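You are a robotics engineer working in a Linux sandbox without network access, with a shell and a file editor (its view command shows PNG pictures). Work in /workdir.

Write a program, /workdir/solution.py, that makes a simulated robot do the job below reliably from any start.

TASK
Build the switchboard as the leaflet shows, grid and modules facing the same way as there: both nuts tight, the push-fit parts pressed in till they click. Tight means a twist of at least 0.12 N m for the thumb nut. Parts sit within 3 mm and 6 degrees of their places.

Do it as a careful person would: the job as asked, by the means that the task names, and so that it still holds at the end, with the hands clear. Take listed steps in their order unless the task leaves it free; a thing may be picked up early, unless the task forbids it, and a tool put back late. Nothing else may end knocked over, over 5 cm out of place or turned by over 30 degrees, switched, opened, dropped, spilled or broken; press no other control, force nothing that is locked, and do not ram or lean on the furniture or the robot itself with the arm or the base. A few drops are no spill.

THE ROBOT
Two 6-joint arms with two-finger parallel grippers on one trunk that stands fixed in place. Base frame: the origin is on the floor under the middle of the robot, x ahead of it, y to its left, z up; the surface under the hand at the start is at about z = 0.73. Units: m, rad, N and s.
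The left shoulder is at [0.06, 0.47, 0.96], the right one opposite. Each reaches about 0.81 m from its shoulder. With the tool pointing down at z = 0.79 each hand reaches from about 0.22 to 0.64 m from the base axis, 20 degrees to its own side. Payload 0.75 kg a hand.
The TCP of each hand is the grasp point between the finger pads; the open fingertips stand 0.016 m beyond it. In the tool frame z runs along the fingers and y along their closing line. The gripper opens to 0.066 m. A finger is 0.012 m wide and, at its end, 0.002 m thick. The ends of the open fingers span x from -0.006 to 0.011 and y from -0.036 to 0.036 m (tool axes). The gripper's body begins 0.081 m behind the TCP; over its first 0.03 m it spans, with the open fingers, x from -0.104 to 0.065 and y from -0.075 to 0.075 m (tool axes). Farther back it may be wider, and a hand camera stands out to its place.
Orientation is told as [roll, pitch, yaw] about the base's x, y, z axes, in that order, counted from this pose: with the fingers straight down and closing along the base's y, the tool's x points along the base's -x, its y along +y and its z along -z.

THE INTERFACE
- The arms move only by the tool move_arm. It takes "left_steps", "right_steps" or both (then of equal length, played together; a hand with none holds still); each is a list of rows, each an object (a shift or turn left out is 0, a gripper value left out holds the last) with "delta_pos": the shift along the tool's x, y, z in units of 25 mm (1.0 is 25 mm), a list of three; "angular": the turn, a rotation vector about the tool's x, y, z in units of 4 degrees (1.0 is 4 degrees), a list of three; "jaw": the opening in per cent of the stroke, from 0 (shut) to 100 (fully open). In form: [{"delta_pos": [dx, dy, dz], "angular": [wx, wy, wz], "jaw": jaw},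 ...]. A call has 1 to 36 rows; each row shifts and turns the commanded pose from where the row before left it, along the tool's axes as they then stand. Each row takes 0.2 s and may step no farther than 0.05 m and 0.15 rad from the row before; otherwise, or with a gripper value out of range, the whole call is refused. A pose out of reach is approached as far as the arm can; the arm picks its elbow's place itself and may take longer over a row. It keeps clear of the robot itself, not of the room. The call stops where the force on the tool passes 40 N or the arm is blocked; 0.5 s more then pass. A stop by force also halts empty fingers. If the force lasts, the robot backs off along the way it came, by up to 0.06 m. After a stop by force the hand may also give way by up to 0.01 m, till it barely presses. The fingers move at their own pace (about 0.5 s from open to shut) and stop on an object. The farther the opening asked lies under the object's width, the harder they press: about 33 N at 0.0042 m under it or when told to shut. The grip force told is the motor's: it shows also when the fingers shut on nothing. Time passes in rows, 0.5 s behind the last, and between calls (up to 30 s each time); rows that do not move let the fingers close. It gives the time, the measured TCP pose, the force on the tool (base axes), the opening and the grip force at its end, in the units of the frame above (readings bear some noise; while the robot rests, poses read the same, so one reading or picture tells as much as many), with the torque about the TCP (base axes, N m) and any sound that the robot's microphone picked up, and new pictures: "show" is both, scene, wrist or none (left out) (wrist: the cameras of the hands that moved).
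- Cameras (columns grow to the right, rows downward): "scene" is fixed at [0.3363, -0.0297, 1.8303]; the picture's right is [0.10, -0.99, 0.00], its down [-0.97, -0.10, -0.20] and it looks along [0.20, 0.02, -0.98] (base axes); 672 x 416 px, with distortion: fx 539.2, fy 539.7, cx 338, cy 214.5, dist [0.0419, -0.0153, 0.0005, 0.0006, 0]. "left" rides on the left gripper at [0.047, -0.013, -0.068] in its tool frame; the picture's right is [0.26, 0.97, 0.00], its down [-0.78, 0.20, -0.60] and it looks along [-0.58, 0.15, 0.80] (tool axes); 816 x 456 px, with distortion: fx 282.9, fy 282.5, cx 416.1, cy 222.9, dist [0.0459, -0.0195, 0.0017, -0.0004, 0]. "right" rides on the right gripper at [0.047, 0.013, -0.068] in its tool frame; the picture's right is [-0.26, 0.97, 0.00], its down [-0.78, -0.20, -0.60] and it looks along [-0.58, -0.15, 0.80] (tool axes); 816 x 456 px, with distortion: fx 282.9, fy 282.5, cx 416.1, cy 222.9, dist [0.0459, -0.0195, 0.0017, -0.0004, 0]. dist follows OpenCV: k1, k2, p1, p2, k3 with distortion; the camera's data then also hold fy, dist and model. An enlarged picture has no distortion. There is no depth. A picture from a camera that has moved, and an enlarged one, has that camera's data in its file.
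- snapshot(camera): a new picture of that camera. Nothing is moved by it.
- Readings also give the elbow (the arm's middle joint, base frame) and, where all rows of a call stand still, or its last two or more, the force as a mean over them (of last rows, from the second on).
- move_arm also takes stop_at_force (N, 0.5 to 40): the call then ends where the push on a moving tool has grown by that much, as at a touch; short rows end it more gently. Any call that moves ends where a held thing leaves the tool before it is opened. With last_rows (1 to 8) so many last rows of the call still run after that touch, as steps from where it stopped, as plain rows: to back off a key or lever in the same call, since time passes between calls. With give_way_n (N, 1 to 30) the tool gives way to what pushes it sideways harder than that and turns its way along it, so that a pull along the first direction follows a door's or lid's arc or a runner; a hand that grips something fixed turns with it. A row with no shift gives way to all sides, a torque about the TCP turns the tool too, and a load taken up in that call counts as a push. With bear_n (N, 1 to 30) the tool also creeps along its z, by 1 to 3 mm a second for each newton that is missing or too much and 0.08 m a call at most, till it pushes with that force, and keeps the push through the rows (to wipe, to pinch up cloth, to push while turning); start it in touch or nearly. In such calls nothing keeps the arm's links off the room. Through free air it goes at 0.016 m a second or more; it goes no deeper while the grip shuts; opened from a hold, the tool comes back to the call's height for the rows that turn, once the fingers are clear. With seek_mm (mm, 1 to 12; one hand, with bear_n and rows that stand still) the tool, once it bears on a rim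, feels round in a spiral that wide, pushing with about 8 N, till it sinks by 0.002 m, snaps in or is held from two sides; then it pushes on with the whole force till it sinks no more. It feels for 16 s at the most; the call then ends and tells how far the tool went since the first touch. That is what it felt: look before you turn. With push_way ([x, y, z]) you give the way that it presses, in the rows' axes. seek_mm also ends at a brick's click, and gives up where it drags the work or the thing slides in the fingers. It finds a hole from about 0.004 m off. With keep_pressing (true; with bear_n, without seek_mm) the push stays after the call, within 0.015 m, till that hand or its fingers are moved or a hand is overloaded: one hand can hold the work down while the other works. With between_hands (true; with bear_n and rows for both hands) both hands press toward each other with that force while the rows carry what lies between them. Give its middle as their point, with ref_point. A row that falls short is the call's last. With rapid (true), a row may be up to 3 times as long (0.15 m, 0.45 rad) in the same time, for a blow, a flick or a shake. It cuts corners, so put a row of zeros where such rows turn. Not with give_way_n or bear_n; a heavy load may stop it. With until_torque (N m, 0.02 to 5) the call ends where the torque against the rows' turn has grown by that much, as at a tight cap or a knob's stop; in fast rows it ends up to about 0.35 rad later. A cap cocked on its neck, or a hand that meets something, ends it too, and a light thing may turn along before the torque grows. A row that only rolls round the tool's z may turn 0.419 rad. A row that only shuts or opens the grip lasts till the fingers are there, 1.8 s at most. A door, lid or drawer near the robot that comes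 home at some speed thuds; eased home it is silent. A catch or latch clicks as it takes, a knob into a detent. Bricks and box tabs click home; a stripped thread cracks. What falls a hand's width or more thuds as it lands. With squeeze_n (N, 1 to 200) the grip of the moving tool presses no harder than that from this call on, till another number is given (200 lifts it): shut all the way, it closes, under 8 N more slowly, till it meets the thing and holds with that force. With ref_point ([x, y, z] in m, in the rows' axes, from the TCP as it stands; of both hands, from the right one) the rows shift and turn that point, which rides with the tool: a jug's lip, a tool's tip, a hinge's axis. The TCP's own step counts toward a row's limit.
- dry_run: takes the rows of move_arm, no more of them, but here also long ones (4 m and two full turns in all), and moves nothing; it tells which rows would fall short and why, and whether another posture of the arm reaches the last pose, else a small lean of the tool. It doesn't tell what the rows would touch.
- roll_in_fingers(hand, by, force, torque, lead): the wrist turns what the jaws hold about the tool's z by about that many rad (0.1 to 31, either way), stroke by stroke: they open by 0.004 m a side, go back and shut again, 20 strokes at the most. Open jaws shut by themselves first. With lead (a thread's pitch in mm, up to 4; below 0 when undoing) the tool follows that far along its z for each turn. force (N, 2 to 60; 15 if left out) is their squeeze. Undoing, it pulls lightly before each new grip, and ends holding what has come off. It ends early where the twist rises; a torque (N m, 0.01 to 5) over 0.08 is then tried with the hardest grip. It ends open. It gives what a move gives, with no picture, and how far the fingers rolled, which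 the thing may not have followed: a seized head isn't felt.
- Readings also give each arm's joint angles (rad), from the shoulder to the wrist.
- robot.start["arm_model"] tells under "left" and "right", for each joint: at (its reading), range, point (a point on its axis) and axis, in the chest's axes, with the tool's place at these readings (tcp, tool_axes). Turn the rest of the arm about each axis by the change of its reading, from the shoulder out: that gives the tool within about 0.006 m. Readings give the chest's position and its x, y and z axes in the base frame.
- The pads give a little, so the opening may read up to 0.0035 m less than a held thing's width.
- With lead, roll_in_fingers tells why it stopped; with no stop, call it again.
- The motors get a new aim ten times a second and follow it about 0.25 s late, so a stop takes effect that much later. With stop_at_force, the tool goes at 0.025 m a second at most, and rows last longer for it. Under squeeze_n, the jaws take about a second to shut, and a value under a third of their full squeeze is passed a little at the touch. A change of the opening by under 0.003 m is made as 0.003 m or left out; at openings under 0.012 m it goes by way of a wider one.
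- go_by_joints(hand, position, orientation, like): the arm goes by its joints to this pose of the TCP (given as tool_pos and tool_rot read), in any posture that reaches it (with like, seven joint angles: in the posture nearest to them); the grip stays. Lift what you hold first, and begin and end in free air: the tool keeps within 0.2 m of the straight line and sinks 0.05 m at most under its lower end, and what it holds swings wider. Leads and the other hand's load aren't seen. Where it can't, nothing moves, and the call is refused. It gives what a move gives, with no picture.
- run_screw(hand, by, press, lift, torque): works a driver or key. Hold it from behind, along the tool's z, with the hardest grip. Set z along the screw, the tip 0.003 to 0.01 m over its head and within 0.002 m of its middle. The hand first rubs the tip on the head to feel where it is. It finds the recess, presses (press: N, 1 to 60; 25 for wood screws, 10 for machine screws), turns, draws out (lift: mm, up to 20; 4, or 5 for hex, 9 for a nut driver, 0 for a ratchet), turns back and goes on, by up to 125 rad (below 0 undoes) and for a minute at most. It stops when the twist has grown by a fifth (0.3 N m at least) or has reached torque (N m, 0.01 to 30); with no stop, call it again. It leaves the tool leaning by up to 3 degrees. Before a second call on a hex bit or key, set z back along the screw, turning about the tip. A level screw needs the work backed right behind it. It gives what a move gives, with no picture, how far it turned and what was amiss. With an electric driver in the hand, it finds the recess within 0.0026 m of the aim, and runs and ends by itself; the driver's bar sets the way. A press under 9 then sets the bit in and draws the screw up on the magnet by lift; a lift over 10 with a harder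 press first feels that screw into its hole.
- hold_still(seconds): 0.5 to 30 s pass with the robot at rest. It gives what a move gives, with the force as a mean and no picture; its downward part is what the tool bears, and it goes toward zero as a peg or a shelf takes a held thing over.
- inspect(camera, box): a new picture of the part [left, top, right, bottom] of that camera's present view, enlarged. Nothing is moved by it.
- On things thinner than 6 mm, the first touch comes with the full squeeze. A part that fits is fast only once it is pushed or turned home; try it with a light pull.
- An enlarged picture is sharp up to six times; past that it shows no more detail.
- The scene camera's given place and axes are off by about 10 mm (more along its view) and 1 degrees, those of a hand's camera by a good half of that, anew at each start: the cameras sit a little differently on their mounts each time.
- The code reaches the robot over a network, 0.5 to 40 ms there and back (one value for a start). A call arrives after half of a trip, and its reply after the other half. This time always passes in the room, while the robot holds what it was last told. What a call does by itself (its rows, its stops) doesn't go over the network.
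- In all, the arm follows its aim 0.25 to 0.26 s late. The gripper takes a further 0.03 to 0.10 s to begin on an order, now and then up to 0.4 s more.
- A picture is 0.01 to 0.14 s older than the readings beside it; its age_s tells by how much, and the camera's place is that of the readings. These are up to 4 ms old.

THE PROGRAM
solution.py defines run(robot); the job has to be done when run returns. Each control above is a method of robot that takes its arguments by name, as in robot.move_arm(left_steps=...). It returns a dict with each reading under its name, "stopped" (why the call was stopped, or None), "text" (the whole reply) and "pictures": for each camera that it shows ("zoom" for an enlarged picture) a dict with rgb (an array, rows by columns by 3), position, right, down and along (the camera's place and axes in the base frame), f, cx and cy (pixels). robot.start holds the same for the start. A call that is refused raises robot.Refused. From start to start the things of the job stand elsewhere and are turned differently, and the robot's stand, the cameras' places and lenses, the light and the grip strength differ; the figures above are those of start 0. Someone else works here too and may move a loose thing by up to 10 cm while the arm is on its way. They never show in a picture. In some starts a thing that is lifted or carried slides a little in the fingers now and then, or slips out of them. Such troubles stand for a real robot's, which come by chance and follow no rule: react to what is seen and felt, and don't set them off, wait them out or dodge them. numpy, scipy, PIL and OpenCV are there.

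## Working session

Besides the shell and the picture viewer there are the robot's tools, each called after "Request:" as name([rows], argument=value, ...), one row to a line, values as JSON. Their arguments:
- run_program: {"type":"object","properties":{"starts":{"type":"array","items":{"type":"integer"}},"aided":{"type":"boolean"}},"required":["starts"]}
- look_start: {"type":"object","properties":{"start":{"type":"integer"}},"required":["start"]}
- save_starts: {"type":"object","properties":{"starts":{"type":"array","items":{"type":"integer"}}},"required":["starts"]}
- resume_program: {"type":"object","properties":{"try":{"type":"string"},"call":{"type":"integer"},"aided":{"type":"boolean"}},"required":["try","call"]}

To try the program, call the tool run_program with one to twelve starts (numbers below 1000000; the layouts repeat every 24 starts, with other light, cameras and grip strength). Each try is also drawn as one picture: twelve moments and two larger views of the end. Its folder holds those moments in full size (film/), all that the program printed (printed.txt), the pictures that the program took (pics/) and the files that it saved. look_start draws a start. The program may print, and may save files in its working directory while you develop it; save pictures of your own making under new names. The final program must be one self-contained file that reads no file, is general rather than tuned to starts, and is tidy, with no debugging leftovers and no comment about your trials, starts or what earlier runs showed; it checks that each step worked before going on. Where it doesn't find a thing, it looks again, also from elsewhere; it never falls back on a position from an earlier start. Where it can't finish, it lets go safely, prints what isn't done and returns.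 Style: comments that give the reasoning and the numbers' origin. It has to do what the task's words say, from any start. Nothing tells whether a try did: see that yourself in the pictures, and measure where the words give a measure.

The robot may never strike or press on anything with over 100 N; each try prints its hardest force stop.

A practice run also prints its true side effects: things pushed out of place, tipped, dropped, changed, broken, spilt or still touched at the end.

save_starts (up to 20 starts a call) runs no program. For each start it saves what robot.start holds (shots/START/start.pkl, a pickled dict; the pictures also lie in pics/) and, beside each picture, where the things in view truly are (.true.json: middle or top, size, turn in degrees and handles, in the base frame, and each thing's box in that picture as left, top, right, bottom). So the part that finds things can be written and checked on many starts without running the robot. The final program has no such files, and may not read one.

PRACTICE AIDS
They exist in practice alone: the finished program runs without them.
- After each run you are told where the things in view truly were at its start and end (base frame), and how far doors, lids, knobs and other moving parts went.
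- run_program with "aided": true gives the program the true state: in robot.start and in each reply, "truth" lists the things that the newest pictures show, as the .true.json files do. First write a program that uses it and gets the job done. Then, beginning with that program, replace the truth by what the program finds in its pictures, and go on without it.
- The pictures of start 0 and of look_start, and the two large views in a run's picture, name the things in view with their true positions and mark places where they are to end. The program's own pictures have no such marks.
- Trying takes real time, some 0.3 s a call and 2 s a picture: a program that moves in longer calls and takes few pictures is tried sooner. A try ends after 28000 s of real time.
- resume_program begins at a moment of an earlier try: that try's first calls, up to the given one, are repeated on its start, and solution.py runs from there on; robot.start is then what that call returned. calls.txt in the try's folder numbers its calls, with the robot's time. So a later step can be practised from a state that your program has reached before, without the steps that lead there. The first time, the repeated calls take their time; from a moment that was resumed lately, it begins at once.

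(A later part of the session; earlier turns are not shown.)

```bash
cd /workdir && cat src/40_arm.py src/50_grasp.py
```

```text
# --------------------------------------------------------------------------------------
# The arms. Lengths and joint ranges are those of robot.start["arm_model"].
# --------------------------------------------------------------------------------------

UPPER_ARM, ELBOW_BEND, FOREARM, HAND = np.hypot(0.05955, 0.3), np.arctan2(0.05955, 0.3), 0.3, 0.1997
# Kept off the joints' stops, and off the straight elbow and wrist where a joint loses its say.
LOWEST, HIGHEST = np.array([[-1.6, -0.8, 0.5, -1.5, 0.25, -2.95], [1.6, 1.18, 2.7, 1.5, 2.1, 2.95]])
STIFFNESS = np.array([400, 230, 650, 45, 180, 10])  # N m/rad, from readings while pressing on the table
STROKE = 0.066
DOWN = np.diag([-1.0, 1, -1])
TIP = np.array([3.8, 0, 16]) * MM  # midway between the fingertips, in the tool's frame


class Joints(Frame):
    """The tool as seen from the shoulder; its six errors are the zero points of the joints."""

    def __init__(self, chart, stand, sign):
        self.sign, self.zeros, self.angles, self.rest = sign, np.zeros(6), np.zeros(6), np.eye(4)
        super().__init__(chart, stand, np.eye(4), np.array([0.012, 0.012, 0.015, 0.04, 0.05, 0.03]))

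    def forward(self, q):
        """The tool's pose, and each joint's axis with a point on it."""
        upper = rz(self.sign * q[0]) @ ry(q[1])
        fore = upper @ ry(q[2]) @ rz(self.sign * q[3])
        R = fore @ ry(q[4]) @ rz(self.sign * q[5])
        elbow = UPPER_ARM * (upper @ ry(ELBOW_BEND))[:, 2]
        wrist = elbow + FOREARM * fore[:, 2]
        axes = [self.sign * UP, upper[:, 1], upper[:, 1], self.sign * fore[:, 2], fore[:, 1], self.sign * R[:, 2]]
        return pose(wrist + HAND * R[:, 2], R), np.array(axes), np.array([0 * UP, 0 * UP, elbow, wrist, wrist, wrist])

    def backward(self, T):
        """The angles for a pose or an array of poses, elbow up; beyond reach the elbow comes out straight."""
        x, y, z = np.moveaxis(T[..., :3, 3] - HAND * T[..., :3, 2], -1, 0)
        swing = np.arctan2(y, x)
        bend = np.arccos(np.clip((x * x + y * y + z * z - UPPER_ARM ** 2 - FOREARM ** 2) / (2 * UPPER_ARM * FOREARM), -1, 1))
        rise = np.arctan2(np.hypot(x, y), z) - np.arctan2(FOREARM * np.sin(bend), UPPER_ARM + FOREARM * np.cos(bend))
        # The tool's three axes as seen along the forearm's own three.
        ahead, left, up = np.moveaxis(T[..., :3, :3], (-2, -1), (0, 1))
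        out, side = np.cos(swing) * ahead + np.sin(swing) * left, np.cos(swing) * left - np.sin(swing) * ahead
        c, s = np.cos(rise + bend), np.sin(rise + bend)
        under, along = c * out - s * up, s * out + c * up
        return np.stack([self.sign * swing, rise - ELBOW_BEND, bend + ELBOW_BEND, self.sign * np.arctan2(side[2], under[2]),
                         np.arccos(np.clip(along[2], -1, 1)), self.sign * np.arctan2(along[1], -along[0])], -1)

    def read(self, angles, T):
        # The angles are rounded more coarsely than the pose; `rest` makes up the difference.
        self.angles, self.rest = angles, inv(self.forward(angles)[0]) @ T
        self.correct(np.zeros(6))

    def own_slopes(self, about):
        _, axes, points = self.forward(self.angles + self.zeros)
        stand = self.parent.T
        axes = axes @ stand[:3, :3].T
        return np.c_[np.cross(axes, about - apply(stand, points)), axes].T

    def correct(self, change):
        self.zeros = self.zeros + change
        self.local = self.forward(self.angles + self.zeros)[0] @ self.rest


class Arm:
    """Moves the tool to true poses, allowing for what the chart knows and for the joints' friction."""

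    def __init__(self, robot, chart, side):
        self.robot, self.side, self.sign = robot, side, 1.0 if side == "right" else -1.0
        self.shoulder = pose((0.06, -0.47 * self.sign, 0.96))
        self.stand = Frame(chart, None, self.shoulder, spread_of((7, 4, 4), 0.5))
        self.joints = Joints(chart, self.stand, self.sign)
        self.tool = Frame(chart, self.joints, np.eye(4), np.zeros(6))
        self.clicked = False  # a push fit was heard to snap, and not to pop out again
        self.take(robot.start)
        mount = inv(self.reading) @ Picture(robot.start["pictures"][side]).T
        self.camera = Frame(chart, self.tool, self.tool.T @ mount, spread_of(4.5, 0.35))
        self.regain()

    def take(self, reply):
        def value(name):
            return np.array(reply[f"{self.side}_{name}"], float)
        self.reply = reply
        heard = str(reply.get("heard", ""))
        if "snap" in heard or "pop" in heard:
            self.clicked = heard.rfind("snap") > heard.rfind("pop")
        self.reading = pose(value("tool_pos"), Rotation.from_euler("xyz", value("tool_rot")).as_matrix() @ DOWN)
        self.force, self.torque, self.gap = value("force"), value("torque"), float(value("finger_gap"))
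        # The third of the seven angles belongs to no joint.
        self.joints.read(np.delete(value("joint angles"), 2), inv(self.shoulder) @ self.reading)
        # The encoders count in steps of 1.5 mrad, which leaves this much open at each new pose.
        self.tool.put(self.joints, self.joints.T, spread_of(0.35, 0.08))
        self.tool.shape = finger_shape(round(self.gap, 4))

    @property
    def angles(self):
        return self.angles_for(self.tool.T)

    def angles_for(self, T):
        return self.joints.backward(inv(self.stand.T) @ T)

    def pose_for(self, angles):
        return self.stand.T @ self.joints.forward(angles)[0]

    def margin(self, T):
        """How far (rad) the joints are from their limits in this pose; below 0 it is out of reach."""
        q = self.angles_for(T)
        return np.minimum(q - LOWEST, HIGHEST - q).min(-1)

    def order_for(self, angles):
        """The angles to command so that the joints come to rest at these true ones."""
        self.way = np.clip(self.way + (angles - self.aim) / 0.002, -1, 1)
        self.aim, self.wanted = angles, None
        # Fitted to readings (mrad): shoulder and elbow sag under the arm's weight, and friction,
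        # which grows with that load, stops each joint short on the side that it comes from.
        upper, fore = np.sin(angles[1] + ELBOW_BEND), np.sin(angles[1] + angles[2])
        sag = np.array([0, 1.3 + 19.6 * upper + 11.5 * fore, 0.5 + 8.2 * fore, 0, 0, 0])
        friction = np.array([2.7, 2.6 + 14.1 * upper + 8.3 * fore, 4 + 4.6 * fore, 3.2, 4.2, 3.7])
        return angles - self.joints.zeros + (self.way * friction - sag) / 1000

    def set_joints(self, angles):
        """A short move by the joints. It repeats to 0.3 mm, where rows end up to 1 mm off."""
        order = self.order_for(angles)
        self.command = self.shoulder @ self.joints.forward(order)[0]
        turned = Rotation.from_matrix(self.command[:3, :3] @ DOWN).as_euler("xyz")
        self.take(self.robot.go_by_joints(hand=self.side, position=self.command[:3, 3].tolist(),
                                          orientation=turned.tolist(), like=np.insert(order, 2, 0).tolist()))

    def rest(self):
        """The joints creep on for 0.3 s after a move, and pictures are up to 0.14 s old."""
        self.take(self.robot.hold_still(seconds=0.5))

    def regain(self):
        """Commands the pose that the tool has. Rows add to the command, which is unknown after a stop."""
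        self.aim, self.way, self.trim = self.angles, np.zeros(6), np.zeros(6)
        self.set_joints(self.aim)

    def rows_to(self, order):
        """Rows from the commanded pose to that of new angles, within the limits of 0.05 m and 0.15 rad."""
        before, self.command = self.command, self.shoulder @ self.joints.forward(order)[0]
        step = inv(before) @ self.command
        n = int(max(norm(step[:3, 3]) / 0.048, norm(turn_of(step)) / 0.145)) + 1
        each = turn_of(step) / n
        return [{"delta_pos": (turn(-each * k) @ step[:3, 3] / n / 0.025).tolist(), "angular": (each / (4 * DEG)).tolist()}
                for k in range(n)]

    def send(self, rows, gap=None, **options):
        """Plays rows; False if they were cut short."""
        if gap is not None:
            rows[0] = dict(rows[0], jaw=float(np.clip(100 * gap / STROKE, 0, 100)))
        for first in range(0, len(rows), 36):
            self.take(self.robot.move_arm(**{f"{self.side}_steps": rows[first:first + 36]}, **options))
            if self.reply["stopped"]:
                self.regain()
                return False
        return True

    def follow(self, poses, gap=None, **options):
        return self.send([row for T in poses for row in self.rows_to(self.order_for(self.angles_for(T)))], gap, **options)

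    def grip(self, gap, **options):
        return self.send([{}], gap, **options)

    @property
    def goal(self):
        return self.pose_for(self.aim)

    def line(self, T, step=20 * MM, start=None):
        """Poses on the straight way to T, slowing down toward its end."""
        start = self.goal if start is None else start
        twist = twist_of(T @ inv(start), start[:3, 3])
        n = int(1.3 * max(norm(twist[:3]) / step, norm(twist[3:]) / 0.1)) + 1
        return [twist_pose(twist * (1 - (1 - k / n) ** 1.5), start[:3, 3]) @ start for k in range(1, n + 1)]

    def arc(self, start, end, step):
        """Poses between two others by turning the joints evenly, at a steady height of the tips."""
        a, b = self.angles_for(start), self.angles_for(end)
        low, high = apply(start, TIP)[2], apply(end, TIP)[2]
        n = int(1.3 * max(norm(end[:3, 3] - start[:3, 3]) / step, np.abs(b - a).max() / 0.16)) + 1
        shares = [0.5 * k / n + 0.25 - 0.25 * np.cos(np.pi * k / n) for k in range(1, n + 1)]
        poses = [self.pose_for(a + share * (b - a)) for share in shares]
        return [raised(T, max(0.0, low + share * (high - low) - apply(T, TIP)[2])) for T, share in zip(poses, shares)]

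    def miss(self, T):
        """How far the tool is from T, as the way that a point 30 mm from the tips has yet to go."""
        twist = twist_of(T @ inv(self.tool.T), apply(T, TIP))
        return np.hypot(norm(twist[:3]), 30 * MM * norm(twist[3:]))

    def counted(self, angles):
        """The pose that the encoders give at these true angles."""
        return self.shoulder @ self.joints.forward(angles - self.joints.zeros)[0]

    def land(self, T, run_up=True):
        """Comes down to a pose close by, trimmed by what the joints missed in the landing just before."""
        if self.wanted is not None:
            short = twist_of(self.wanted @ inv(self.counted(self.angles)), apply(self.wanted, TIP))
            self.trim = np.clip(self.trim + 0.6 * short, -spread_of(4, 1), spread_of(4, 1))
        end = self.angles_for(twist_pose(self.trim, apply(T, TIP)) @ T)
        if run_up:
            # Every joint turns at least 4 mrad, so that its friction ends on a known side.
            run = self.angles_for(T) - self.angles_for(raised(T, 4 * MM))
            self.set_joints(end - np.where(run < 0, -1, 1) * np.maximum(np.abs(run), 0.004))
        self.set_joints(end)
        self.rest()
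        self.wanted = self.counted(self.angles_for(T))

    def reach(self, T, within):
        """Lands until the tool is that near to T; False if it stays 2 mm farther off."""
        for count in range(4):
            self.land(T, run_up=count > 0)
            if self.miss(T) < within:
                break
        return self.miss(T) < within + 2 * MM

    def push(self, force, point):
        """Commands each joint as far beyond its aim as it takes to bear straight down on a point."""
        aim = self.aim
        order = self.order_for(aim - force * self.joints.own_slopes(point)[2] / STIFFNESS)
        self.aim = aim
        return self.send(self.rows_to(order))

    def roll(self, angle, pace=0.4, **options):
        """Turns the last joint alone, clockwise as seen from above."""
        rows = int(abs(angle) / pace) + 1
        self.command = self.command @ pose(R=rz(angle))
        self.aim = self.aim + np.r_[np.zeros(5), self.sign * angle]
        return self.send([{"angular": [0, 0, angle / rows / (4 * DEG)]}] * rows, **options)

    def picture(self):
        picture = Picture(self.robot.snapshot(camera=self.side)["pictures"][self.side])
        picture.T = self.camera.T
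        return picture


# --------------------------------------------------------------------------------------
# Grasps. The pads always lie flat on two faces; the tool may lean about its closing line,
# which lengthens the arm's reach without tilting the part.
# --------------------------------------------------------------------------------------

Grasp = collections.namedtuple("Grasp", "T width opening cost")


# The rail, the bracket behind it and the hand camera (mm, tool frame), each with 5 mm to spare.
HAND_BODY = MM * np.vstack([lattice((-30, -80, -105), (38, 80, -68), 14), lattice((-115, -28, -140), (-55, 28, -90), 14),
                            lattice((35, -28, -92), (68, 28, -60), 14)])


def hand_points(gap):
    """Points on the hand's surface, in the tool's frame."""
    share = np.linspace(0, 1, 16)[:, None, None] ** 1.5
    tip = np.array([(x, y, 16) for x in (-1.2, 3.8, 8.8) for y in (0, 2)])
    root = np.array([(x, y, -44) for x in (-22, 3, 28) for y in (4, 22)])
    finger = (tip + share * (root - tip)).reshape(-1, 3) * MM + (0, gap / 2, 0)
    return np.vstack([finger, finger * (1, -1, 1), HAND_BODY])


def tool_at(tip, yaw, lean=0.0):
    R = rz(yaw) @ ry(lean) @ DOWN
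    return pose(np.asarray(tip, float) - R @ TIP, R)


@functools.lru_cache(maxsize=None)
def grasps_of(kind, to_fit):
    """Grasps in the part's frame. In the case there is room for the fingers only along y."""
    size = SHAPES[kind].high - SHAPES[kind].low
    if kind in ("nut", "knob"):
        height, ways = 3.0, [(yaw, size[0]) for yaw in range(0, 360, 30)]
    else:
        height, width = {"grid": (5.5, 14 * MM), "cover": (17.5, 24.4 * MM)}.get(kind, (20.0 if kind in MODULES else 8.0, size[1]))
        ways = [(0, width), (180, width)]
        if not to_fit and size[0] < STROKE - 5 * MM:
            ways += [(90, size[0]), (270, size[0])]
    found = []
    for (yaw, width), lean in itertools.product(ways, range(-36, 37, 6)):
        # Leaning lowers a corner of the 10 mm tip; the pad's middle, 4 mm up, stays over the part's.
        slant = np.sin(lean * DEG)
        tip = rz(yaw * DEG) @ (-4 * slant, 0, height + 3 * abs(slant)) * MM
        found.append(Grasp(tool_at(tip, yaw * DEG, lean * DEG), width, min(width + 10 * MM, STROKE), (lean / 20) ** 2 + (width > 50 * MM)))
    return found


@functools.lru_cache(maxsize=None)
def tumbling_grasps(kind):
    """Grasps from all sides. Taken leaning one way and set down leaning the other, a part is turned over."""
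    shape, found = SHAPES[kind], []
    middle = 21 * MM * UP if kind in MODULES else shape.middle
    half = shape.solids[0].corners.max(0) - middle
    closings = [rz(yaw * DEG) for yaw in range(0, 360, 30 if kind in ROUND else 90)] + [rx(np.pi / 2), rx(-np.pi / 2)]
    for closing, lean in itertools.product(closings, np.arange(0, 360, 7.5)):
        R = closing @ ry(lean * DEG) @ DOWN
        # The tips go 13 mm past the part's surface, but not beyond its middle.
        tip = middle - R[:, 2] * max(0.0, 1 / (np.abs(R[:, 2]) / half).max() - 13 * MM)
        a, b = (1 - shape.cast(tip - 3 * MM * R[:, 2] + way, -way[None])[0][0] for way in (R[:, 1], -R[:, 1]))
        if a + b < STROKE - 5 * MM:
            T = pose(tip + R[:, 1] * (a - b) / 2 - R @ TIP, R)
            found.append(Grasp(T, a + b, min(a + b + 12 * MM, STROKE), 3 + (a + b > 50 * MM)))
    return found


def sides_up(kind, grasp):
    """The directions in the part that can point up while it stands on the table in this grasp."""
    across, along = grasp.T[:3, 1], grasp.T[:3, 2]
    axes = rz(np.arctan2(across[1], across[0]) * (kind in ROUND and abs(across[2]) < 0.5)).T
    # Beyond 53 degrees of lean the hand camera would touch the table.
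    return [tuple(up.round(6) + 0.0) for up in np.vstack([axes, -axes]) if abs(up @ across) < 0.3 and -up @ along > 0.6]


def short_of(T, distance):
    """The tool's pose so far back along the steepest way on which the fingers pass a part."""
    return pose(distance * unit(UP - T[2, 1] * T[:3, 1])) @ T
```

```bash
cd /workdir && cat src/60_bench.py src/64_plan.py
```

```text
# --------------------------------------------------------------------------------------
# The bench: both arms, and where the parts are.
# --------------------------------------------------------------------------------------

KIT = [*LARGE, *[kind for kind, _, _ in WINDOWS], *BARS, "knob", "nut", "nut"]
# All that a hand can hide from the scene camera, with that camera's error added.
HAND_BLOCK = Shape([Solid([(x * a, y * b, z) for x, y, z in ((25, 55, 30), (110, 95, -70), (110, 60, -230))
                           for a in (-1, 1) for b in (-1, 1)], BLACK)], 4)
# Places (x, y on the arm's own side, degrees toward the middle) from which a hand camera overlooks the table.
LOOKOUTS = [(0.45, 0.15, 17), (0.52, 0.33, 85), (0.3, 0.33, 70), (0.28, 0.42, 0)]


class Setback(Exception):
    """A step did not come out as it should; it is worth looking again and retrying."""


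class Part(Frame):
    def __init__(self, chart, kind):
        super().__init__(chart, None, np.eye(4), np.zeros(6), SHAPES[kind])
        self.kind = kind
        self.lost = True  # its pose is unknown
        self.fallen = False  # it may lie anyhow, and on other parts
        self.earlier = None  # the last scene picture from before it was lost
        self.score = 0.0  # how well it agreed with the last picture that had it in view
        self.missed = False  # the last picture that should have shown it did not
        self.seat = np.eye(4) if kind == "case" else None  # the seat in the case that it has been put in

    def mislay(self):
        """Notes that the part has fallen, somewhere near its last pose."""
        self.put(None, self.T, np.zeros(6))
        self.lost, self.fallen, self.seat = True, True, None


class Bench:
    def __init__(self, robot):
        self.robot, self.chart = robot, Chart()
        self.arms = [Arm(robot, self.chart, side) for side in ("left", "right")]
        self.scene = Frame(self.chart, None, Picture(robot.start["pictures"]["scene"]).T, spread_of((10, 10, 20), 1))
        self.parts = [Part(self.chart, kind) for kind in KIT]
        self.case, self.grid, self.cover = self.parts[:3]
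        self.parked = set()

    def known(self):
        return [part for part in self.parts if not part.lost]

    def loose(self):
        return [part for part in self.known() if part.parent is None and part.kind not in LARGE]

    def bodies(self, *but):
        return [part.body for part in self.known() if part not in but]

    def held(self, arm):
        return next((part for part in self.known() if part.parent is arm.tool), None)

    def cross(self, arm, T, gap=None):
        """Goes up, across with 18 mm to spare over the tallest part, and down to T."""
        load, arm.trim = self.held(arm), np.zeros(6)
        points = hand_points(arm.gap)
        if load:
            points = np.vstack([points, apply(load.local, load.shape.hull)])
        level = max([TABLE + 0.05] + [apply(U, shape.hull)[:, 2].max() for shape, U in self.bodies(load)]) + 18 * MM
        start, end = (raised(U, max(0.0, level - apply(U, points)[:, 2].min())) for U in (arm.goal, T))
        poses = arm.line(start) + arm.arc(start, end, (28 if load else 40) * MM)
        if end[2, 3] > T[2, 3]:
            poses += [end] + arm.line(T, start=end)
        if not arm.follow(poses, gap):
            raise Setback(f"the {load.kind} slipped out of the fingers" if load and arm.gap < 5 * MM
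                          else f"the {arm.side} arm was stopped on its way")

    def park(self, arm):
        """Takes the arm out of the other one's way and of the scene camera's view."""
        if arm not in self.parked:
            self.cross(arm, tool_at((0.33, -0.49 * arm.sign, TABLE + 0.14), 0))
            self.parked.add(arm)

    def travel(self, arm, T, gap=None):
        for other in self.arms:
            if other is not arm:
                self.park(other)
        self.parked.discard(arm)
        self.cross(arm, T, gap)

    def study(self, picture, camera, hiding):
        for part in self.known():
            part.doubt(spread_of((0.1, 0.1, 0.01), (0.01, 0.01, 0.05)))
        scores = self.chart.learn(picture, camera, self.known(), hiding)
        seen = set()
        for part, score in scores.items():
            part.score = score
            # A part in its seat vouches for those that it is fitted to, which it may hide.
            while score > AGREES and isinstance(part, Part):
                seen.add(part)
                part = part.parent
        for part in seen | {part for part in scores if picture.scale(part.p) < 0.9 * MM}:
            part.missed = part not in seen
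        return seen

    def look(self, arm):
        """Takes a hand picture and gives the parts that are where the chart has them."""
        self.view = arm.picture()
        return self.study(self.view, arm.camera, [arm.tool.body])

    def zoom(self, wide, point, radius):
        """An enlarged scene picture round a point, with about 0.5 mm to a pixel."""
        wide.T = self.scene.T
        half = np.minimum(wide.size / wide.size[1] * max(0.1, radius + 0.02) / wide.scale(point), wide.size / 2 - 1)
        middle = np.clip(wide.project(point), half, wide.size - 1 - half)
        reply = self.robot.inspect(camera="scene", box=[round(v) for v in np.r_[middle - half, middle + half]])
        picture = Picture(reply["pictures"]["zoom"])
        picture.T = self.scene.T
        return picture

    def adopt(self, part, T, camera):
        part.lost = part.missed = False
        part.put(None, T, spread_of(10, 6) if part.fallen else on_table(50, 10))
        if part.fallen and apply(T, part.shape.hull)[:, 2].min() < TABLE + 2 * MM:
            part.put(None, T, spread_of((10, 10, 0.7), 4))
        self.chart.tie(part, camera)

    def search(self, wide, camera, hiding):
        """Looks for the lost parts in a picture, the large ones first and the fallen ones last."""
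        def lost(kind):
            return next((part for part in self.parts if part.lost and not part.fallen and part.kind == kind), None)
        for wanted in filter(lost, dict.fromkeys(KIT)):
            shape = SHAPES[wanted]
            for place in likely_places(wide, shape, self.bodies() + hiding, 14):
                if not lost(wanted):
                    break
                picture = self.zoom(wide, place, 1.3 * shape.radius) if camera is self.scene else wide
                score, T = outline_near(picture, wanted, place, self.bodies() + hiding)
                if score < 0.3 or picture.scale(place) > 1.2 * MM:
                    continue
                score, share, kind, T = identify(picture, wanted, T, self.bodies() + hiding)
                if lost(kind) and convincing(score, share) and room(apply(T, shape.points), self.bodies()) > -2 * MM:
                    self.adopt(lost(kind), T, camera)
        for part in self.parts:
            if part.lost and part.fallen:
                self.search_fallen(part, wide, camera, hiding)

    def search_fallen(self, part, wide, camera, hiding):
        shape, bodies, fits = part.shape, self.bodies(), []
        places = list(changed_places(self.overview, part.earlier, shape, bodies, part.p, 3)) if part.earlier else []
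        for side in UP, -UP:
            places += [place for place in likely_places(wide, shape, bodies + hiding, 3, side)
                       if all(norm(np.cross(place - other, unit(place - wide.eye))) > 0.012 for other in places)]
        for place in places:
            picture = self.zoom(wide, place, 1.3 * shape.radius) if camera is self.scene else wide
            if picture.inside(picture.project(place)) and picture.scale(place) < 1.2 * MM:
                fits.append((*tumbled_near(picture, part.kind, place, bodies, hiding), picture))
                if sum(fits[-1][:2]) > 1.45:
                    break
        score, share, T, picture = max(fits, key=lambda fit: fit[0] + fit[1], default=(0, 0, None, None))
        if convincing(score, share):
            if tilt_of(T) < 15 * DEG and room(apply(flat(T), shape.points), bodies) > 0:
                part.fallen = False
                T = settle(picture, shape, lodged(shape, pose(apply(T, shape.middle) - shape.middle, rz(yaw_of(T))), picture.eye, []), [on_table(2, 2)], bodies + hiding)[1]
                T = identify(picture, part.kind, T, bodies + hiding, alone=True)[3]
            self.adopt(part, T, camera)

    def confirm(self, wide, hiding):
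        """Checks each known part that the scene camera has in view."""
        seen = set()
        for part in self.known():
            if part not in seen and part.parent is None and wide.inside(wide.project(part.p)):
                seen |= self.study(self.zoom(wide, part.p, part.shape.radius), self.scene, hiding)
        for part in seen:
            part.missed = False

    def survey(self):
        """Brings the chart up to date: anything loose may have been moved meanwhile."""
        for arm in self.arms:
            self.park(arm)
        hands = [(HAND_BLOCK, arm.tool.T) for arm in self.arms]
        wide = self.overview = Picture(self.robot.snapshot(camera="scene")["pictures"]["scene"])
        wide.T = self.scene.T
        self.confirm(wide, hands)
        # Once the case carries other parts it no longer looks like itself, and is followed from where it was.
        laden = any(part.parent is self.case for part in self.parts)
        for mm in 10, 30:
            if laden and self.case.missed:
                self.case.doubt(on_table(mm, mm / 3))
                self.confirm(wide, hands)
        for part in self.parts[laden:]:
            part.lost |= part.missed and part.parent is None
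        if len(self.known()) < len(KIT):
            self.search(wide, self.scene, hands)
            self.confirm(wide, hands)
        for part in self.known():
            part.earlier = wide

    def lookout(self, arm, x, y, degrees, height=0.13):
        self.travel(arm, tool_at((x, -arm.sign * y, TABLE + height), arm.sign * degrees * DEG), STROKE)
        return self.look(arm)

    def examine(self, part):
        """Looks closely at a fallen part, or for it where it fell; the scene camera cannot tell its height."""
        middle = apply(part.T, part.shape.middle)
        arm = min(self.arms, key=lambda a: norm(middle - a.stand.p))
        out = (middle - arm.stand.p)[:2]
        x, y = arm.stand.p[:2] + unit(out) * np.clip(norm(out) - 0.02, 0.26, 0.56)
        height = 0.14 if part.lost else middle[2] - TABLE + 0.075
        if part not in self.lookout(arm, max(x, 0.28), -arm.sign * y, arm.sign * np.arctan2(out[1], out[0]) / DEG, height):
            part.lost = True
            self.search_fallen(part, self.view, arm.camera, [arm.tool.body])

    def scout(self):
        """Looks with the hand cameras for what the scene camera did not find."""
        for place, arm in itertools.product(LOOKOUTS, self.arms):
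            if len(self.known()) < len(KIT):
                self.lookout(arm, *place)
                self.search(self.view, arm.camera, [arm.tool.body])

    def calibrate(self, arm):
        """Finds where the hand camera sits by the fingers in its picture, then the arm's errors by the parts."""
        picture = arm.picture()
        starts = [arm.tool.T @ pose(shift) for shift in itertools.product((-7 * MM, 0, 7 * MM), repeat=3)]
        _, T = max((settle(picture, arm.tool.shape, T, [spread_of(3, 0.01)]) for T in starts), key=lambda fit: fit[0])
        arm.camera.local = inv(T) @ arm.camera.T
        self.chart.learn(picture, arm.camera, [arm.tool])
        arm.grip(STROKE / 2)
        self.chart.learn(arm.picture(), arm.camera, [arm.tool])
        for place in LOOKOUTS[:2]:
            self.lookout(arm, *place)


# --------------------------------------------------------------------------------------
# Planning. With its tool upright an arm reaches 0.6 m from the shoulder. Case, grid and
# cover stand farther off, so they are pulled nearer, and what is in their way is moved first.
# --------------------------------------------------------------------------------------

Hold = collections.namedtuple("Hold", "cost arm grasp")
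FACING = rz(-90 * DEG)  # as in the leaflet, seen from the robot
WORKPLACE = pose((0.345, 0, TABLE), FACING)  # as near as the robot's stand lets the fingers come
REACHED = 0.58  # x at which the middle of grid or cover can be gripped
# Where the fingertips go to pull a large part, and their y once they bear on it (mm, its frame). The heavy
# case is pinched by its near wall; for grid and cover the shut fingers hook behind the rib and the near strip.
HOOKS = {"case": ((0, -70, 22), -71), "grid": ((0, 25, 7.5), 14), "cover": ((0, -32, 11), -49)}
SPOTS = lattice((0.29, -0.5, TABLE), (0.57, 0.48, TABLE), 0.02)


def strain(arm, T):
    """A cost for holding the tool at T (a pose or an array of them) and over it; infinite where the arm cannot."""
    q, margin = arm.angles_for(T), arm.margin(T)
    can = (margin > 0) & (arm.margin(raised(T, 0.06)) > -0.15) & (T[..., 0, 3] > 0.265)
    return np.where(can, 6 * np.maximum(0, 0.3 - margin) + 0.3 * q[..., 3] ** 2 + 0.05 * q[..., 5] ** 2, np.inf)


def crowding(T, gap, bodies):
    """A cost for how near the open hand comes to bodies, table and walls; infinite where it touches."""
    points = apply(T, hand_points(gap))
    spare = room(points, bodies)
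    if spare < 1 * MM or points[:, 2].min() < TABLE or np.abs(points[:, 1]).max() > 0.59:
        return np.inf
    return max(0.0, 1 - spare / (4 * MM))


def turns_of(kind, T):
    """The poses in which a part lies as at T."""
    return np.array([T @ pose(R=rz(a * DEG)) for a in range(0, 360, 30 if kind in ROUND else 360)])


class Planner(Bench):
    def seat_of(self, part):
        """Where the part is to go, in the case's frame."""
        return next(seat for kind, seat in self.to_do if kind == part.kind)

    def holds(self, part, candidates):
        """Those of the holds in which the part can be taken where it lies, the easiest first."""
        found, bodies = [], self.bodies(part)
        for cost, arm, grasp in candidates:
            cost += strain(arm, part.T @ grasp.T)
            if cost < np.inf:
                found.append(Hold(cost + crowding(part.T @ grasp.T, grasp.opening, bodies), arm, grasp))
        return sorted((hold for hold in found if hold.cost < np.inf), key=lambda hold: hold.cost)

    def any_holds(self, part):
        """The holds for moving a part; those from all sides only if it is fallen or hard to get at."""
        holds = [] if part.fallen else [Hold(g.cost, arm, g) for arm in self.arms for g in grasps_of(part.kind, False)]
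        return self.holds(part, holds) or self.holds(part, [
            Hold(g.cost + 3 * (1 + down), arm, g) for g in tumbling_grasps(part.kind)
            for down in [(part.T @ g.T)[2, 2]] if down < -0.5 for arm in self.arms])

    def fitting_holds(self, part):
        """The holds in which the part can be put into its seat."""
        seats = turns_of(part.kind, (WORKPLACE if self.is_far(self.case) else self.case.T) @ self.seat_of(part))
        found = [Hold(grasp.cost + 1.5 * strain(arm, seats @ grasp.T).min(), arm, grasp)
                 for arm in self.arms for grasp in grasps_of(part.kind, True)]
        return sorted((hold for hold in found if hold.cost < np.inf), key=lambda hold: hold.cost)

    def is_far(self, part):
        limit = WORKPLACE[0, 3] + 0.04 if part is self.case else REACHED + 0.025
        return not part.lost and part.parent is None and part.p[0] > limit

    def haul(self, part, arm=None):
        """How a large part is pulled in: the arm, the tool's poses, and the part's pose at the end."""
        start = part.T if part.T[0, 1] > 0 else part.T @ pose(R=rz(np.pi))
        end = WORKPLACE if part is self.case else pose((REACHED, part.p[1], TABLE), FACING)
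        hook, face = HOOKS[part.kind]
        first, last = apply(start, np.array(hook) * MM), apply(end, np.array((0, face, hook[2])) * MM)
        # The case goes to the arm that faces its near wall least, for that one's pads lie flattest on it.
        arm = arm or min(self.arms, key=lambda a: (first - a.stand.p) @ start[:3, 1] if part is self.case else norm(first - a.stand.p))
        poses = []
        for share in np.linspace(0, 1, int(norm(last - first) / 0.01) + 2):
            tip = first + share * (last - first)
            out = (tip - arm.stand.p) * (1, 1, 0)
            yaw = np.arctan2(out[1], out[0])
            if part is self.case:
                yaw = arm.sign * np.pi / 2 + (1 - share) * yaw_of(start @ inv(end))
            # The tool points outward as far as it takes to keep the wrist within 0.58 m.
            lean = np.arcsin(np.clip((norm(out) - 0.578) / (HAND + TIP[2]), 0, 0.85))
            poses.append(twist_pose(np.r_[0, 0, 0, lean * unit(np.cross(out, UP))], tip) @ tool_at(tip, yaw))
        return arm, poses, end @ inv(start) @ part.T

    def lane(self, part):
        """Points that the part and the hand pass through while it is pulled in; it swings into line on the way."""
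        _, poses, end = self.haul(part)
        block = lattice(part.shape.low + (0, 0, 5 * MM), part.shape.high * (1, 1, 0) + (0, 0, 5 * MM), 0.012)
        points = [apply(pose(p, R), block) for p in np.linspace(part.p, end[:3, 3], 12) for R in (part.T[:3, :3], end[:3, :3])]
        points = np.vstack(points + [apply(T, hand_points(0)) for T in poses])
        return points[points[:, 2] < TABLE + 0.05]

    def in_the_way(self, part):
        lane = self.lane(part)
        return [other for other in self.loose() if room(lane, [other.body]) < 12 * MM]

    def next_holds(self, part, up):
        """The holds that take a part further when this side of it is up: into its seat, or onto a better side."""
        if up[2] > 0.5:
            return self.fitting_holds(part)
        return [Hold(0, arm, grasp) for grasp in tumbling_grasps(part.kind) for ups in [sides_up(part.kind, grasp)]
                if up in ups and max(other[2] for other in ups) > up[2] for arm in self.arms]

    def spot_for(self, part, holds):
        """One of the holds, and a free place to set the part down in it, from which it is easily taken further."""
        taken = [apply(T, shape.points) for shape, T in self.bodies(part)]
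        taken += [self.lane(large) for large in self.parts[:3] if self.is_far(large)]
        spare = cKDTree(np.vstack(taken)[:, :2]).query(SPOTS[:, :2])[0] - norm(part.shape.high[:2])
        spots, spare = SPOTS[spare > 0.018], spare[spare > 0.018]
        places = np.array([pose(spot, rz(angle * DEG)) for spot in spots for angle in range(0, 360, 30)]).reshape(-1, 4, 4)
        # Short ways, the scene camera's view (the middle) and room for the fingers are preferred.
        liking = 2 * norm(spots - part.p) + 2 * np.abs(spots[:, 1]) + 100 * np.maximum(0, 0.035 + 0.03 * part.fallen - spare)
        # Just beyond the case both arms can work, so that place is kept for handing parts over.
        liking += 4 * (norm(spots - WORKPLACE[:3, 3] - (0.125, 0.02, 0)) < 0.12)
        able = collections.defaultdict(list)
        for hold in holds:
            for up in sides_up(part.kind, hold.grasp):
                able[up].append(hold)
        for up in sorted(able, key=lambda up: -up[2]):
            poses, holds = places @ part.shape.lying(up), able[up][:60]
            now = np.array([hold.cost + strain(hold.arm, poses @ hold.grasp.T) for hold in holds])
            later = np.full(len(poses), 15.0)
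            for hold in self.next_holds(part, up):
                later = np.minimum(later, hold.cost + strain(hold.arm, poses @ hold.grasp.T))
            costs = now.min(0) + later + np.repeat(liking, 12)
            for index in np.argsort(costs)[:200]:
                for k in np.argsort(now[:, index])[:3]:
                    grasp = holds[k].grasp
                    if now[k, index] + crowding(poses[index] @ grasp.T, grasp.opening, self.bodies(part)) < np.inf:
                        return holds[k], poses[index]
        raise Setback(f"there is no free place for the {part.kind}")
```

```bash
cd /workdir && cat src/68_hands.py src/70_build.py
```

```text
# --------------------------------------------------------------------------------------
# Handling: picking parts up, setting them down, and pulling the large ones nearer.
# --------------------------------------------------------------------------------------

class Hands(Planner):
    def expect(self, arm, part):
        self.verify(arm, part, self.look(arm))

    def verify(self, arm, part, seen):
        """If a part agrees poorly with the last picture, it or the case that it is in may have been nudged."""
        if part not in seen or part.score < 0.6:
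            (part if part.parent is None else self.case).doubt(on_table(5, 3))
            if part not in self.study(self.view, arm.camera, [arm.tool.body]):
                part.missed = True
                raise Setback(f"the {part.kind} is not where it was")

    def regard(self, arm, part):
        """A look that also measures how the part sits in the fingers; it may have slid between them, or out."""
        part.doubt(spread_of((0.7, 0.2, 0.7), (0.7, 1.5, 0.7)), arm.tool.T[:3, :3])
        if arm.gap > self.gripped - 3 * MM:
            seen = self.look(arm)
            if part in seen:
                return seen
            pads, others = arm.tool.T @ pose(TIP), self.bodies(part) + [arm.tool.body]
            starts = [pads @ pose((x * MM, 0, z * MM), ry(angle * DEG)) @ inv(pads) @ part.T
                      for x in (-4, 0, 4) for z in (-3, 1, 5) for angle in (-20, -10, 0, 10, 20)]
            score, T = max((settle(self.view, part.shape, T, [spread_of(1.5, 4), spread_of(0.7, 1.5)], others)
                            for T in starts), key=lambda fit: fit[0])
            if score > AGREES:
                part.put(arm.tool, T, spread_of(0.7, 1.5))
                seen = self.study(self.view, arm.camera, [arm.tool.body])
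                if part in seen:
                    return seen
        raise Setback(f"the {part.kind} is not in the fingers as it should be")

    def pick(self, part, hold):
        _, arm, grasp = hold
        # Wide open, the fingers hide less of the part.
        self.travel(arm, short_of(part.T @ grasp.T, 45 * MM), max(grasp.opening, 40 * MM))
        self.expect(arm, part)
        arm.follow(arm.line(short_of(part.T @ grasp.T, 16 * MM), 12 * MM), grasp.opening)
        self.expect(arm, part)
        if not arm.reach(part.T @ grasp.T, 1.3 * MM):
            raise Setback(f"the fingers did not get round the {part.kind}")
        arm.grip(0)
        # The pads give by up to 3.5 mm.
        if not -4.5 * MM < arm.gap - grasp.width < 2 * MM:
            arm.grip(grasp.opening)
            raise Setback(f"the fingers did not close on the {part.kind}")
        self.gripped = arm.gap
        # The closing fingers centre the part between them.
        aside = apply(inv(arm.tool.T) @ part.T @ grasp.T, TIP)[1]
        part.put(arm.tool, pose(-aside * arm.tool.T[:3, 1]) @ part.T, spread_of(1, 2))
        arm.follow(arm.line(raised(arm.goal, 20 * MM), 8 * MM))
        self.regard(arm, part)

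    def let_go(self, arm, by=10 * MM):
        """Opens the fingers by so much and lifts them clear."""
        arm.grip(arm.gap + by, squeeze_n=200)
        arm.follow(arm.line(raised(arm.goal, 40 * MM), 12 * MM))

    def set_down(self, arm, part, T):
        self.travel(arm, raised(T, 15 * MM) @ inv(part.local))
        try:
            self.regard(arm, part)
        except Setback:
            part.fallen = True
        arm.reach(raised(T, 0.5 * MM) @ inv(part.local), 2 * MM)
        part.put(None, flat(part.T), on_table(1.5, 3))
        # How a fallen part has come to lie, and which way it faces, is looked at afresh.
        part.lost = part.fallen
        self.let_go(arm)
        self.look(arm)

    def move_aside(self, parts):
        """Moves the easiest of these parts to a free place, or a neighbour that keeps the fingers from them."""
        neighbours = [other for other in self.loose() if min(norm(other.p - part.p) for part in parts) < 0.08]
        for group in parts, neighbours:
            options = [(holds, part) for part in group for holds in [self.any_holds(part)] if holds]
            if options:
                holds, part = min(options, key=lambda option: option[0][0].cost)
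                hold, T = self.spot_for(part, holds)
                self.pick(part, hold)
                return self.set_down(hold.arm, part, T)
        raise Setback(f"the {parts[0].kind} cannot be gripped where it lies")

    def pull_in(self, part):
        arm, poses, _ = self.haul(part)
        self.travel(arm, raised(poses[0], 50 * MM), STROKE)
        self.expect(arm, part)
        arm, poses, end = self.haul(part, arm)
        pinch = part is self.case
        arm.follow(arm.line(raised(poses[0], 30 * MM), 6 * MM), 36 * MM * pinch)
        if not arm.reach(poses[0], 2 * MM):
            raise Setback(f"the fingers did not get behind the edge of the {part.kind}")
        if pinch:
            # The full squeeze of the slanted pads would tip the case up.
            arm.grip(0, squeeze_n=15)
        arm.follow(poses)
        # The tool trails its command under the pull; it must not catch up as it lifts off.
        trail = (arm.tool.p - poses[-1][:3, 3]) * (1, 1, 0)
        arm.regain()
        part.put(None, pose(trail) @ end, on_table(10, 6))
        arm.follow(arm.line(pose(trail + (0 if pinch else 12 * MM, 0, 0)) @ poses[-1], 5 * MM))
        self.let_go(arm, 20 * MM * pinch)
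        arm.follow(arm.line(raised(arm.goal, 50 * MM)), STROKE)
        self.expect(arm, part)


# --------------------------------------------------------------------------------------
# Building.
# --------------------------------------------------------------------------------------

# Heights over its seat (mm): where a part meets its socket, and how far the hand brings it down. A nut
# meets its thread at 5; under 4.5 the fingers that hold the cover would stand on the modules.
HEIGHTS = {"grid": (15, 0.5), "nut": (11, 6), "cover": (4, 5.5), "knob": (8, 0),
           **dict.fromkeys(BARS, (6.5, 0)), **dict.fromkeys(MODULES, (12, 0))}
WOUND = 2.8  # rad that the wrist can roll either way
TIGHT = 0.19  # N m, as a mean of three readings: the 0.12 that are asked, 0.04 of the wrist's own friction, and a margin


class Builder(Hands):
    def __init__(self, robot):
        super().__init__(robot)
        self.to_do = list(STEPS)

    def base_of(self, part):
        """The part that this one is fitted into."""
        kind = "grid" if part.kind in MODULES | {"cover"} else "regulator" if part.kind == "knob" else "case"
        return next(other for other in self.parts if other.kind == kind)

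    def home_of(self, part):
        base = self.base_of(part)
        return base.T @ inv(base.seat) @ self.seat_of(part)

    def height_of(self, part):
        return part.p[2] - self.home_of(part)[2, 3]

    def insert(self, arm, part):
        """Brings the held part into its socket and lets go; True if that is all that it needs."""
        base, (entry, depth) = self.base_of(part), np.array(HEIGHTS[part.kind]) * MM
        facing = min(turns_of(part.kind, np.eye(4)), key=lambda F: strain(arm, self.home_of(part) @ F @ inv(part.local)))

        def over(height):
            return raised(self.home_of(part), height) @ facing @ inv(part.local)

        def misfit():
            """Looks, and gives how far the part's corners are beside their places."""
            self.verify(arm, base, self.regard(arm, part))
            if part.kind in ROUND:
                return norm((part.p - self.home_of(part)[:3, 3])[:2])
            foot = part.shape.hull * (1, 1, 0)
            return np.abs(apply(inv(self.home_of(part)) @ part.T, foot) - foot)[:, :2].max()

        self.travel(arm, over(entry + 30 * MM))
        arm.clicked = False
        misfit()
        arm.follow(arm.line(over(entry + 9 * MM), 8 * MM))
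        misfit()
        for _ in range(4):
            for count in range(6):
                arm.land(over(entry + 3.5 * MM))
                # The sockets leave 0.5 mm a side, and their rounded edges lead a little more.
                if misfit() < (0.45 + 0.1 * count) * MM:
                    break
            arm.land(over(max(entry - 4 * MM, depth)), run_up=False)
            misfit()
            if depth > entry or self.height_of(part) < entry - 2 * MM:
                break
        else:
            raise Setback(f"the {part.kind} stays on the rim of its socket")
        if depth < entry:
            arm.follow(arm.line(over(depth), 3 * MM))
        if depth == 0:
            self.click(arm, part)
        arm.regain()
        part.seat = self.seat_of(part)
        self.withdraw(arm, part, arm.clicked or part is self.grid)
        return arm.clicked or part is self.grid

    def withdraw(self, arm, part, home):
        """Leaves a part in the case, at home or above it; the touch may have shifted the case a little."""
        part.put(self.base_of(part), self.home_of(part), spread_of((0.6, 0.6, 0.2), (0.1, 0.1, 0.4)))
        if not home:
            part.put(part.parent, raised(part.T, (5 if part.kind == "nut" else 2) * MM), spread_of((0.6, 0.6, 2), 1))
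        self.case.doubt(on_table(2, 1))
        self.let_go(arm, 6 * MM)
        arm.grip(50 * MM)
        self.expect(arm, part)

    def click(self, arm, part):
        """Presses harder and harder; push fits take up to 25 N, and the robot stops at 40."""
        for force in range(0, 33, 4):
            if arm.clicked or arm.force[2] > 33 or not arm.push(force, part.p):
                break

    def press(self, part):
        """Presses a part home with both fingertips, near the edges of its top where it has no controls."""
        _, arm, grasp = self.fitting_holds(part)[0]
        facing = min(turns_of(part.kind, np.eye(4)), key=lambda F: strain(arm, part.T @ F @ grasp.T))
        points = apply(grasp.T, hand_points(0))
        top = facing @ raised(grasp.T, part.shape.solids[0].corners[:, 2].max() - points[:, 2].min())
        self.travel(arm, raised(part.T @ top, 15 * MM), grasp.width - 7 * MM)
        self.expect(arm, part)
        arm.clicked = False
        arm.reach(raised(part.T @ top, 3 * MM), 1 * MM)
        arm.land(part.T @ top, run_up=False)
        self.click(arm, part)
        arm.regain()
        arm.follow(arm.line(raised(arm.goal, 5 * MM)))
        self.withdraw(arm, part, arm.clicked)
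        if not arm.clicked:
            raise Setback(f"the {part.kind} did not click")

    def tighten(self, nut):
        """Runs a nut down in strokes of nearly a turn, about seven of them, and then tightens it."""
        arm = min(self.arms, key=lambda a: norm(nut.p - a.stand.p))

        def astride(wrist, inward=0.0):
            T = pose(self.home_of(nut)[:3, 3] + UP * (3.5 * MM + TIP[2]), DOWN)
            return T @ pose(R=rz(wrist - arm.sign * arm.angles_for(T)[5])) @ pose((-inward, 0, 0))

        def straddle(T):
            if arm.miss(T) > 1.3 * MM and not arm.reach(T, 0.8 * MM):
                raise Setback("the fingers did not get round the nut")
            arm.regain()

        def release():
            arm.grip(30 * MM, squeeze_n=200)
            self.case.doubt(on_table(1.5, 1))
            nut.doubt(spread_of((0, 0, 0.6), 0))
            self.expect(arm, nut)

        self.travel(arm, raised(astride(-WOUND), 20 * MM), 30 * MM)
        self.expect(arm, nut)
        snug = tight = False
        for _ in range(14):
            if snug or self.height_of(nut) < 0.15 * MM:
                # The wrist's axis runs near the pads' edge; under the full twist the nut needs their middle.
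                straddle(astride(min(arm.sign * arm.aim[5], WOUND - 0.8), 2.5 * MM))
                tight = self.twist(arm)
                release()
                if tight:
                    break
            straddle(astride(arm.sign * arm.aim[5]))
            arm.roll(-WOUND - arm.sign * arm.aim[5])
            straddle(astride(-WOUND))
            # A light grip lets the pads slip before the fast stroke could strip the thread.
            arm.grip(0, squeeze_n=16)
            snug = not arm.roll(2 * WOUND, 0.4 if self.height_of(nut) > 1.3 * MM else 0.2, until_torque=0.06)
            release()
        self.let_go(arm, 0)
        if not tight or self.height_of(nut) > 1.5 * MM:
            raise Setback("the nut did not come tight on the grid")

    def twist(self, arm):
        """Turns a nut in small steps with the full grip; a seated one resists by about 1 N m a radian."""
        arm.grip(0, squeeze_n=200)
        torques = []
        # The pads slip over the knurl's corners and bite again on its flats; under 13 mm they are sliding off.
        while len(torques) < 15 and sum(torques[-3:]) < 3 * TIGHT and arm.gap > 13 * MM:
            arm.roll(0.05)
            torques.append(arm.torque[2])
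        return sum(torques[-3:]) >= 3 * TIGHT

    def advance(self):
        """Does the leaflet's next step, or one thing that has to come before it."""
        for part in self.loose():
            if part.fallen:
                return self.move_aside([part])
        kind, seat = self.to_do[0]
        part = next((part for part in self.known() if part.seat is seat), None)
        done = False
        if part is None:
            parts = [part for part in self.known() if part.kind == kind and part.parent is None]
            if not parts or self.case.lost or self.case.missed:
                raise Setback(f"the {'case' if parts else kind} is not to be seen")
            for large in self.case, parts[0]:
                if large.kind in LARGE and self.is_far(large):
                    others = self.in_the_way(large)
                    return self.move_aside(others) if others else self.pull_in(large)
            options = [(hold, part) for part in parts for hold in self.holds(part, self.fitting_holds(part))[:1]]
            hold, part = min(options, key=lambda option: option[0].cost, default=(None, None))
            if not hold or hold.cost > 5:
                return self.move_aside(parts)
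            self.pick(part, hold)
            part.fallen = False
            done = self.insert(hold.arm, part)
        if not done:
            (self.tighten if kind == "nut" else self.press)(part)
        self.to_do.pop(0)

    def free_hands(self):
        """After a setback: lifts the hands clear, and sets down what they still hold."""
        for arm in self.arms:
            part = self.held(arm)
            if part and arm.gap > self.gripped - 4 * MM:
                arm.follow(arm.line(raised(arm.goal, 30 * MM), 8 * MM))
                hold = Hold(0, arm, Grasp(inv(part.local), arm.gap, arm.gap + 12 * MM, 0))
                self.set_down(arm, part, self.spot_for(part, [hold])[1])
            elif arm not in self.parked:
                if part:
                    part.mislay()
                self.let_go(arm, 6 * MM)

    def prepare(self):
        self.survey()
        for arm in self.arms:
            self.calibrate(arm)

    def build(self):
        tries, setback = collections.Counter(), None
        while self.to_do and tries[len(self.to_do)] < 40:
            tries[len(self.to_do)] += 1
            try:
                if setback:
                    self.free_hands()
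                self.survey()
                for part in self.parts:
                    if part.fallen:
                        self.examine(part)
                self.scout()
                self.advance()
                setback = None
            except Setback as error:
                setback = error
                print(f"Setback: {setback}.")
                tries[len(self.to_do)] += 4
        for arm in self.arms:
            self.park(arm)
```

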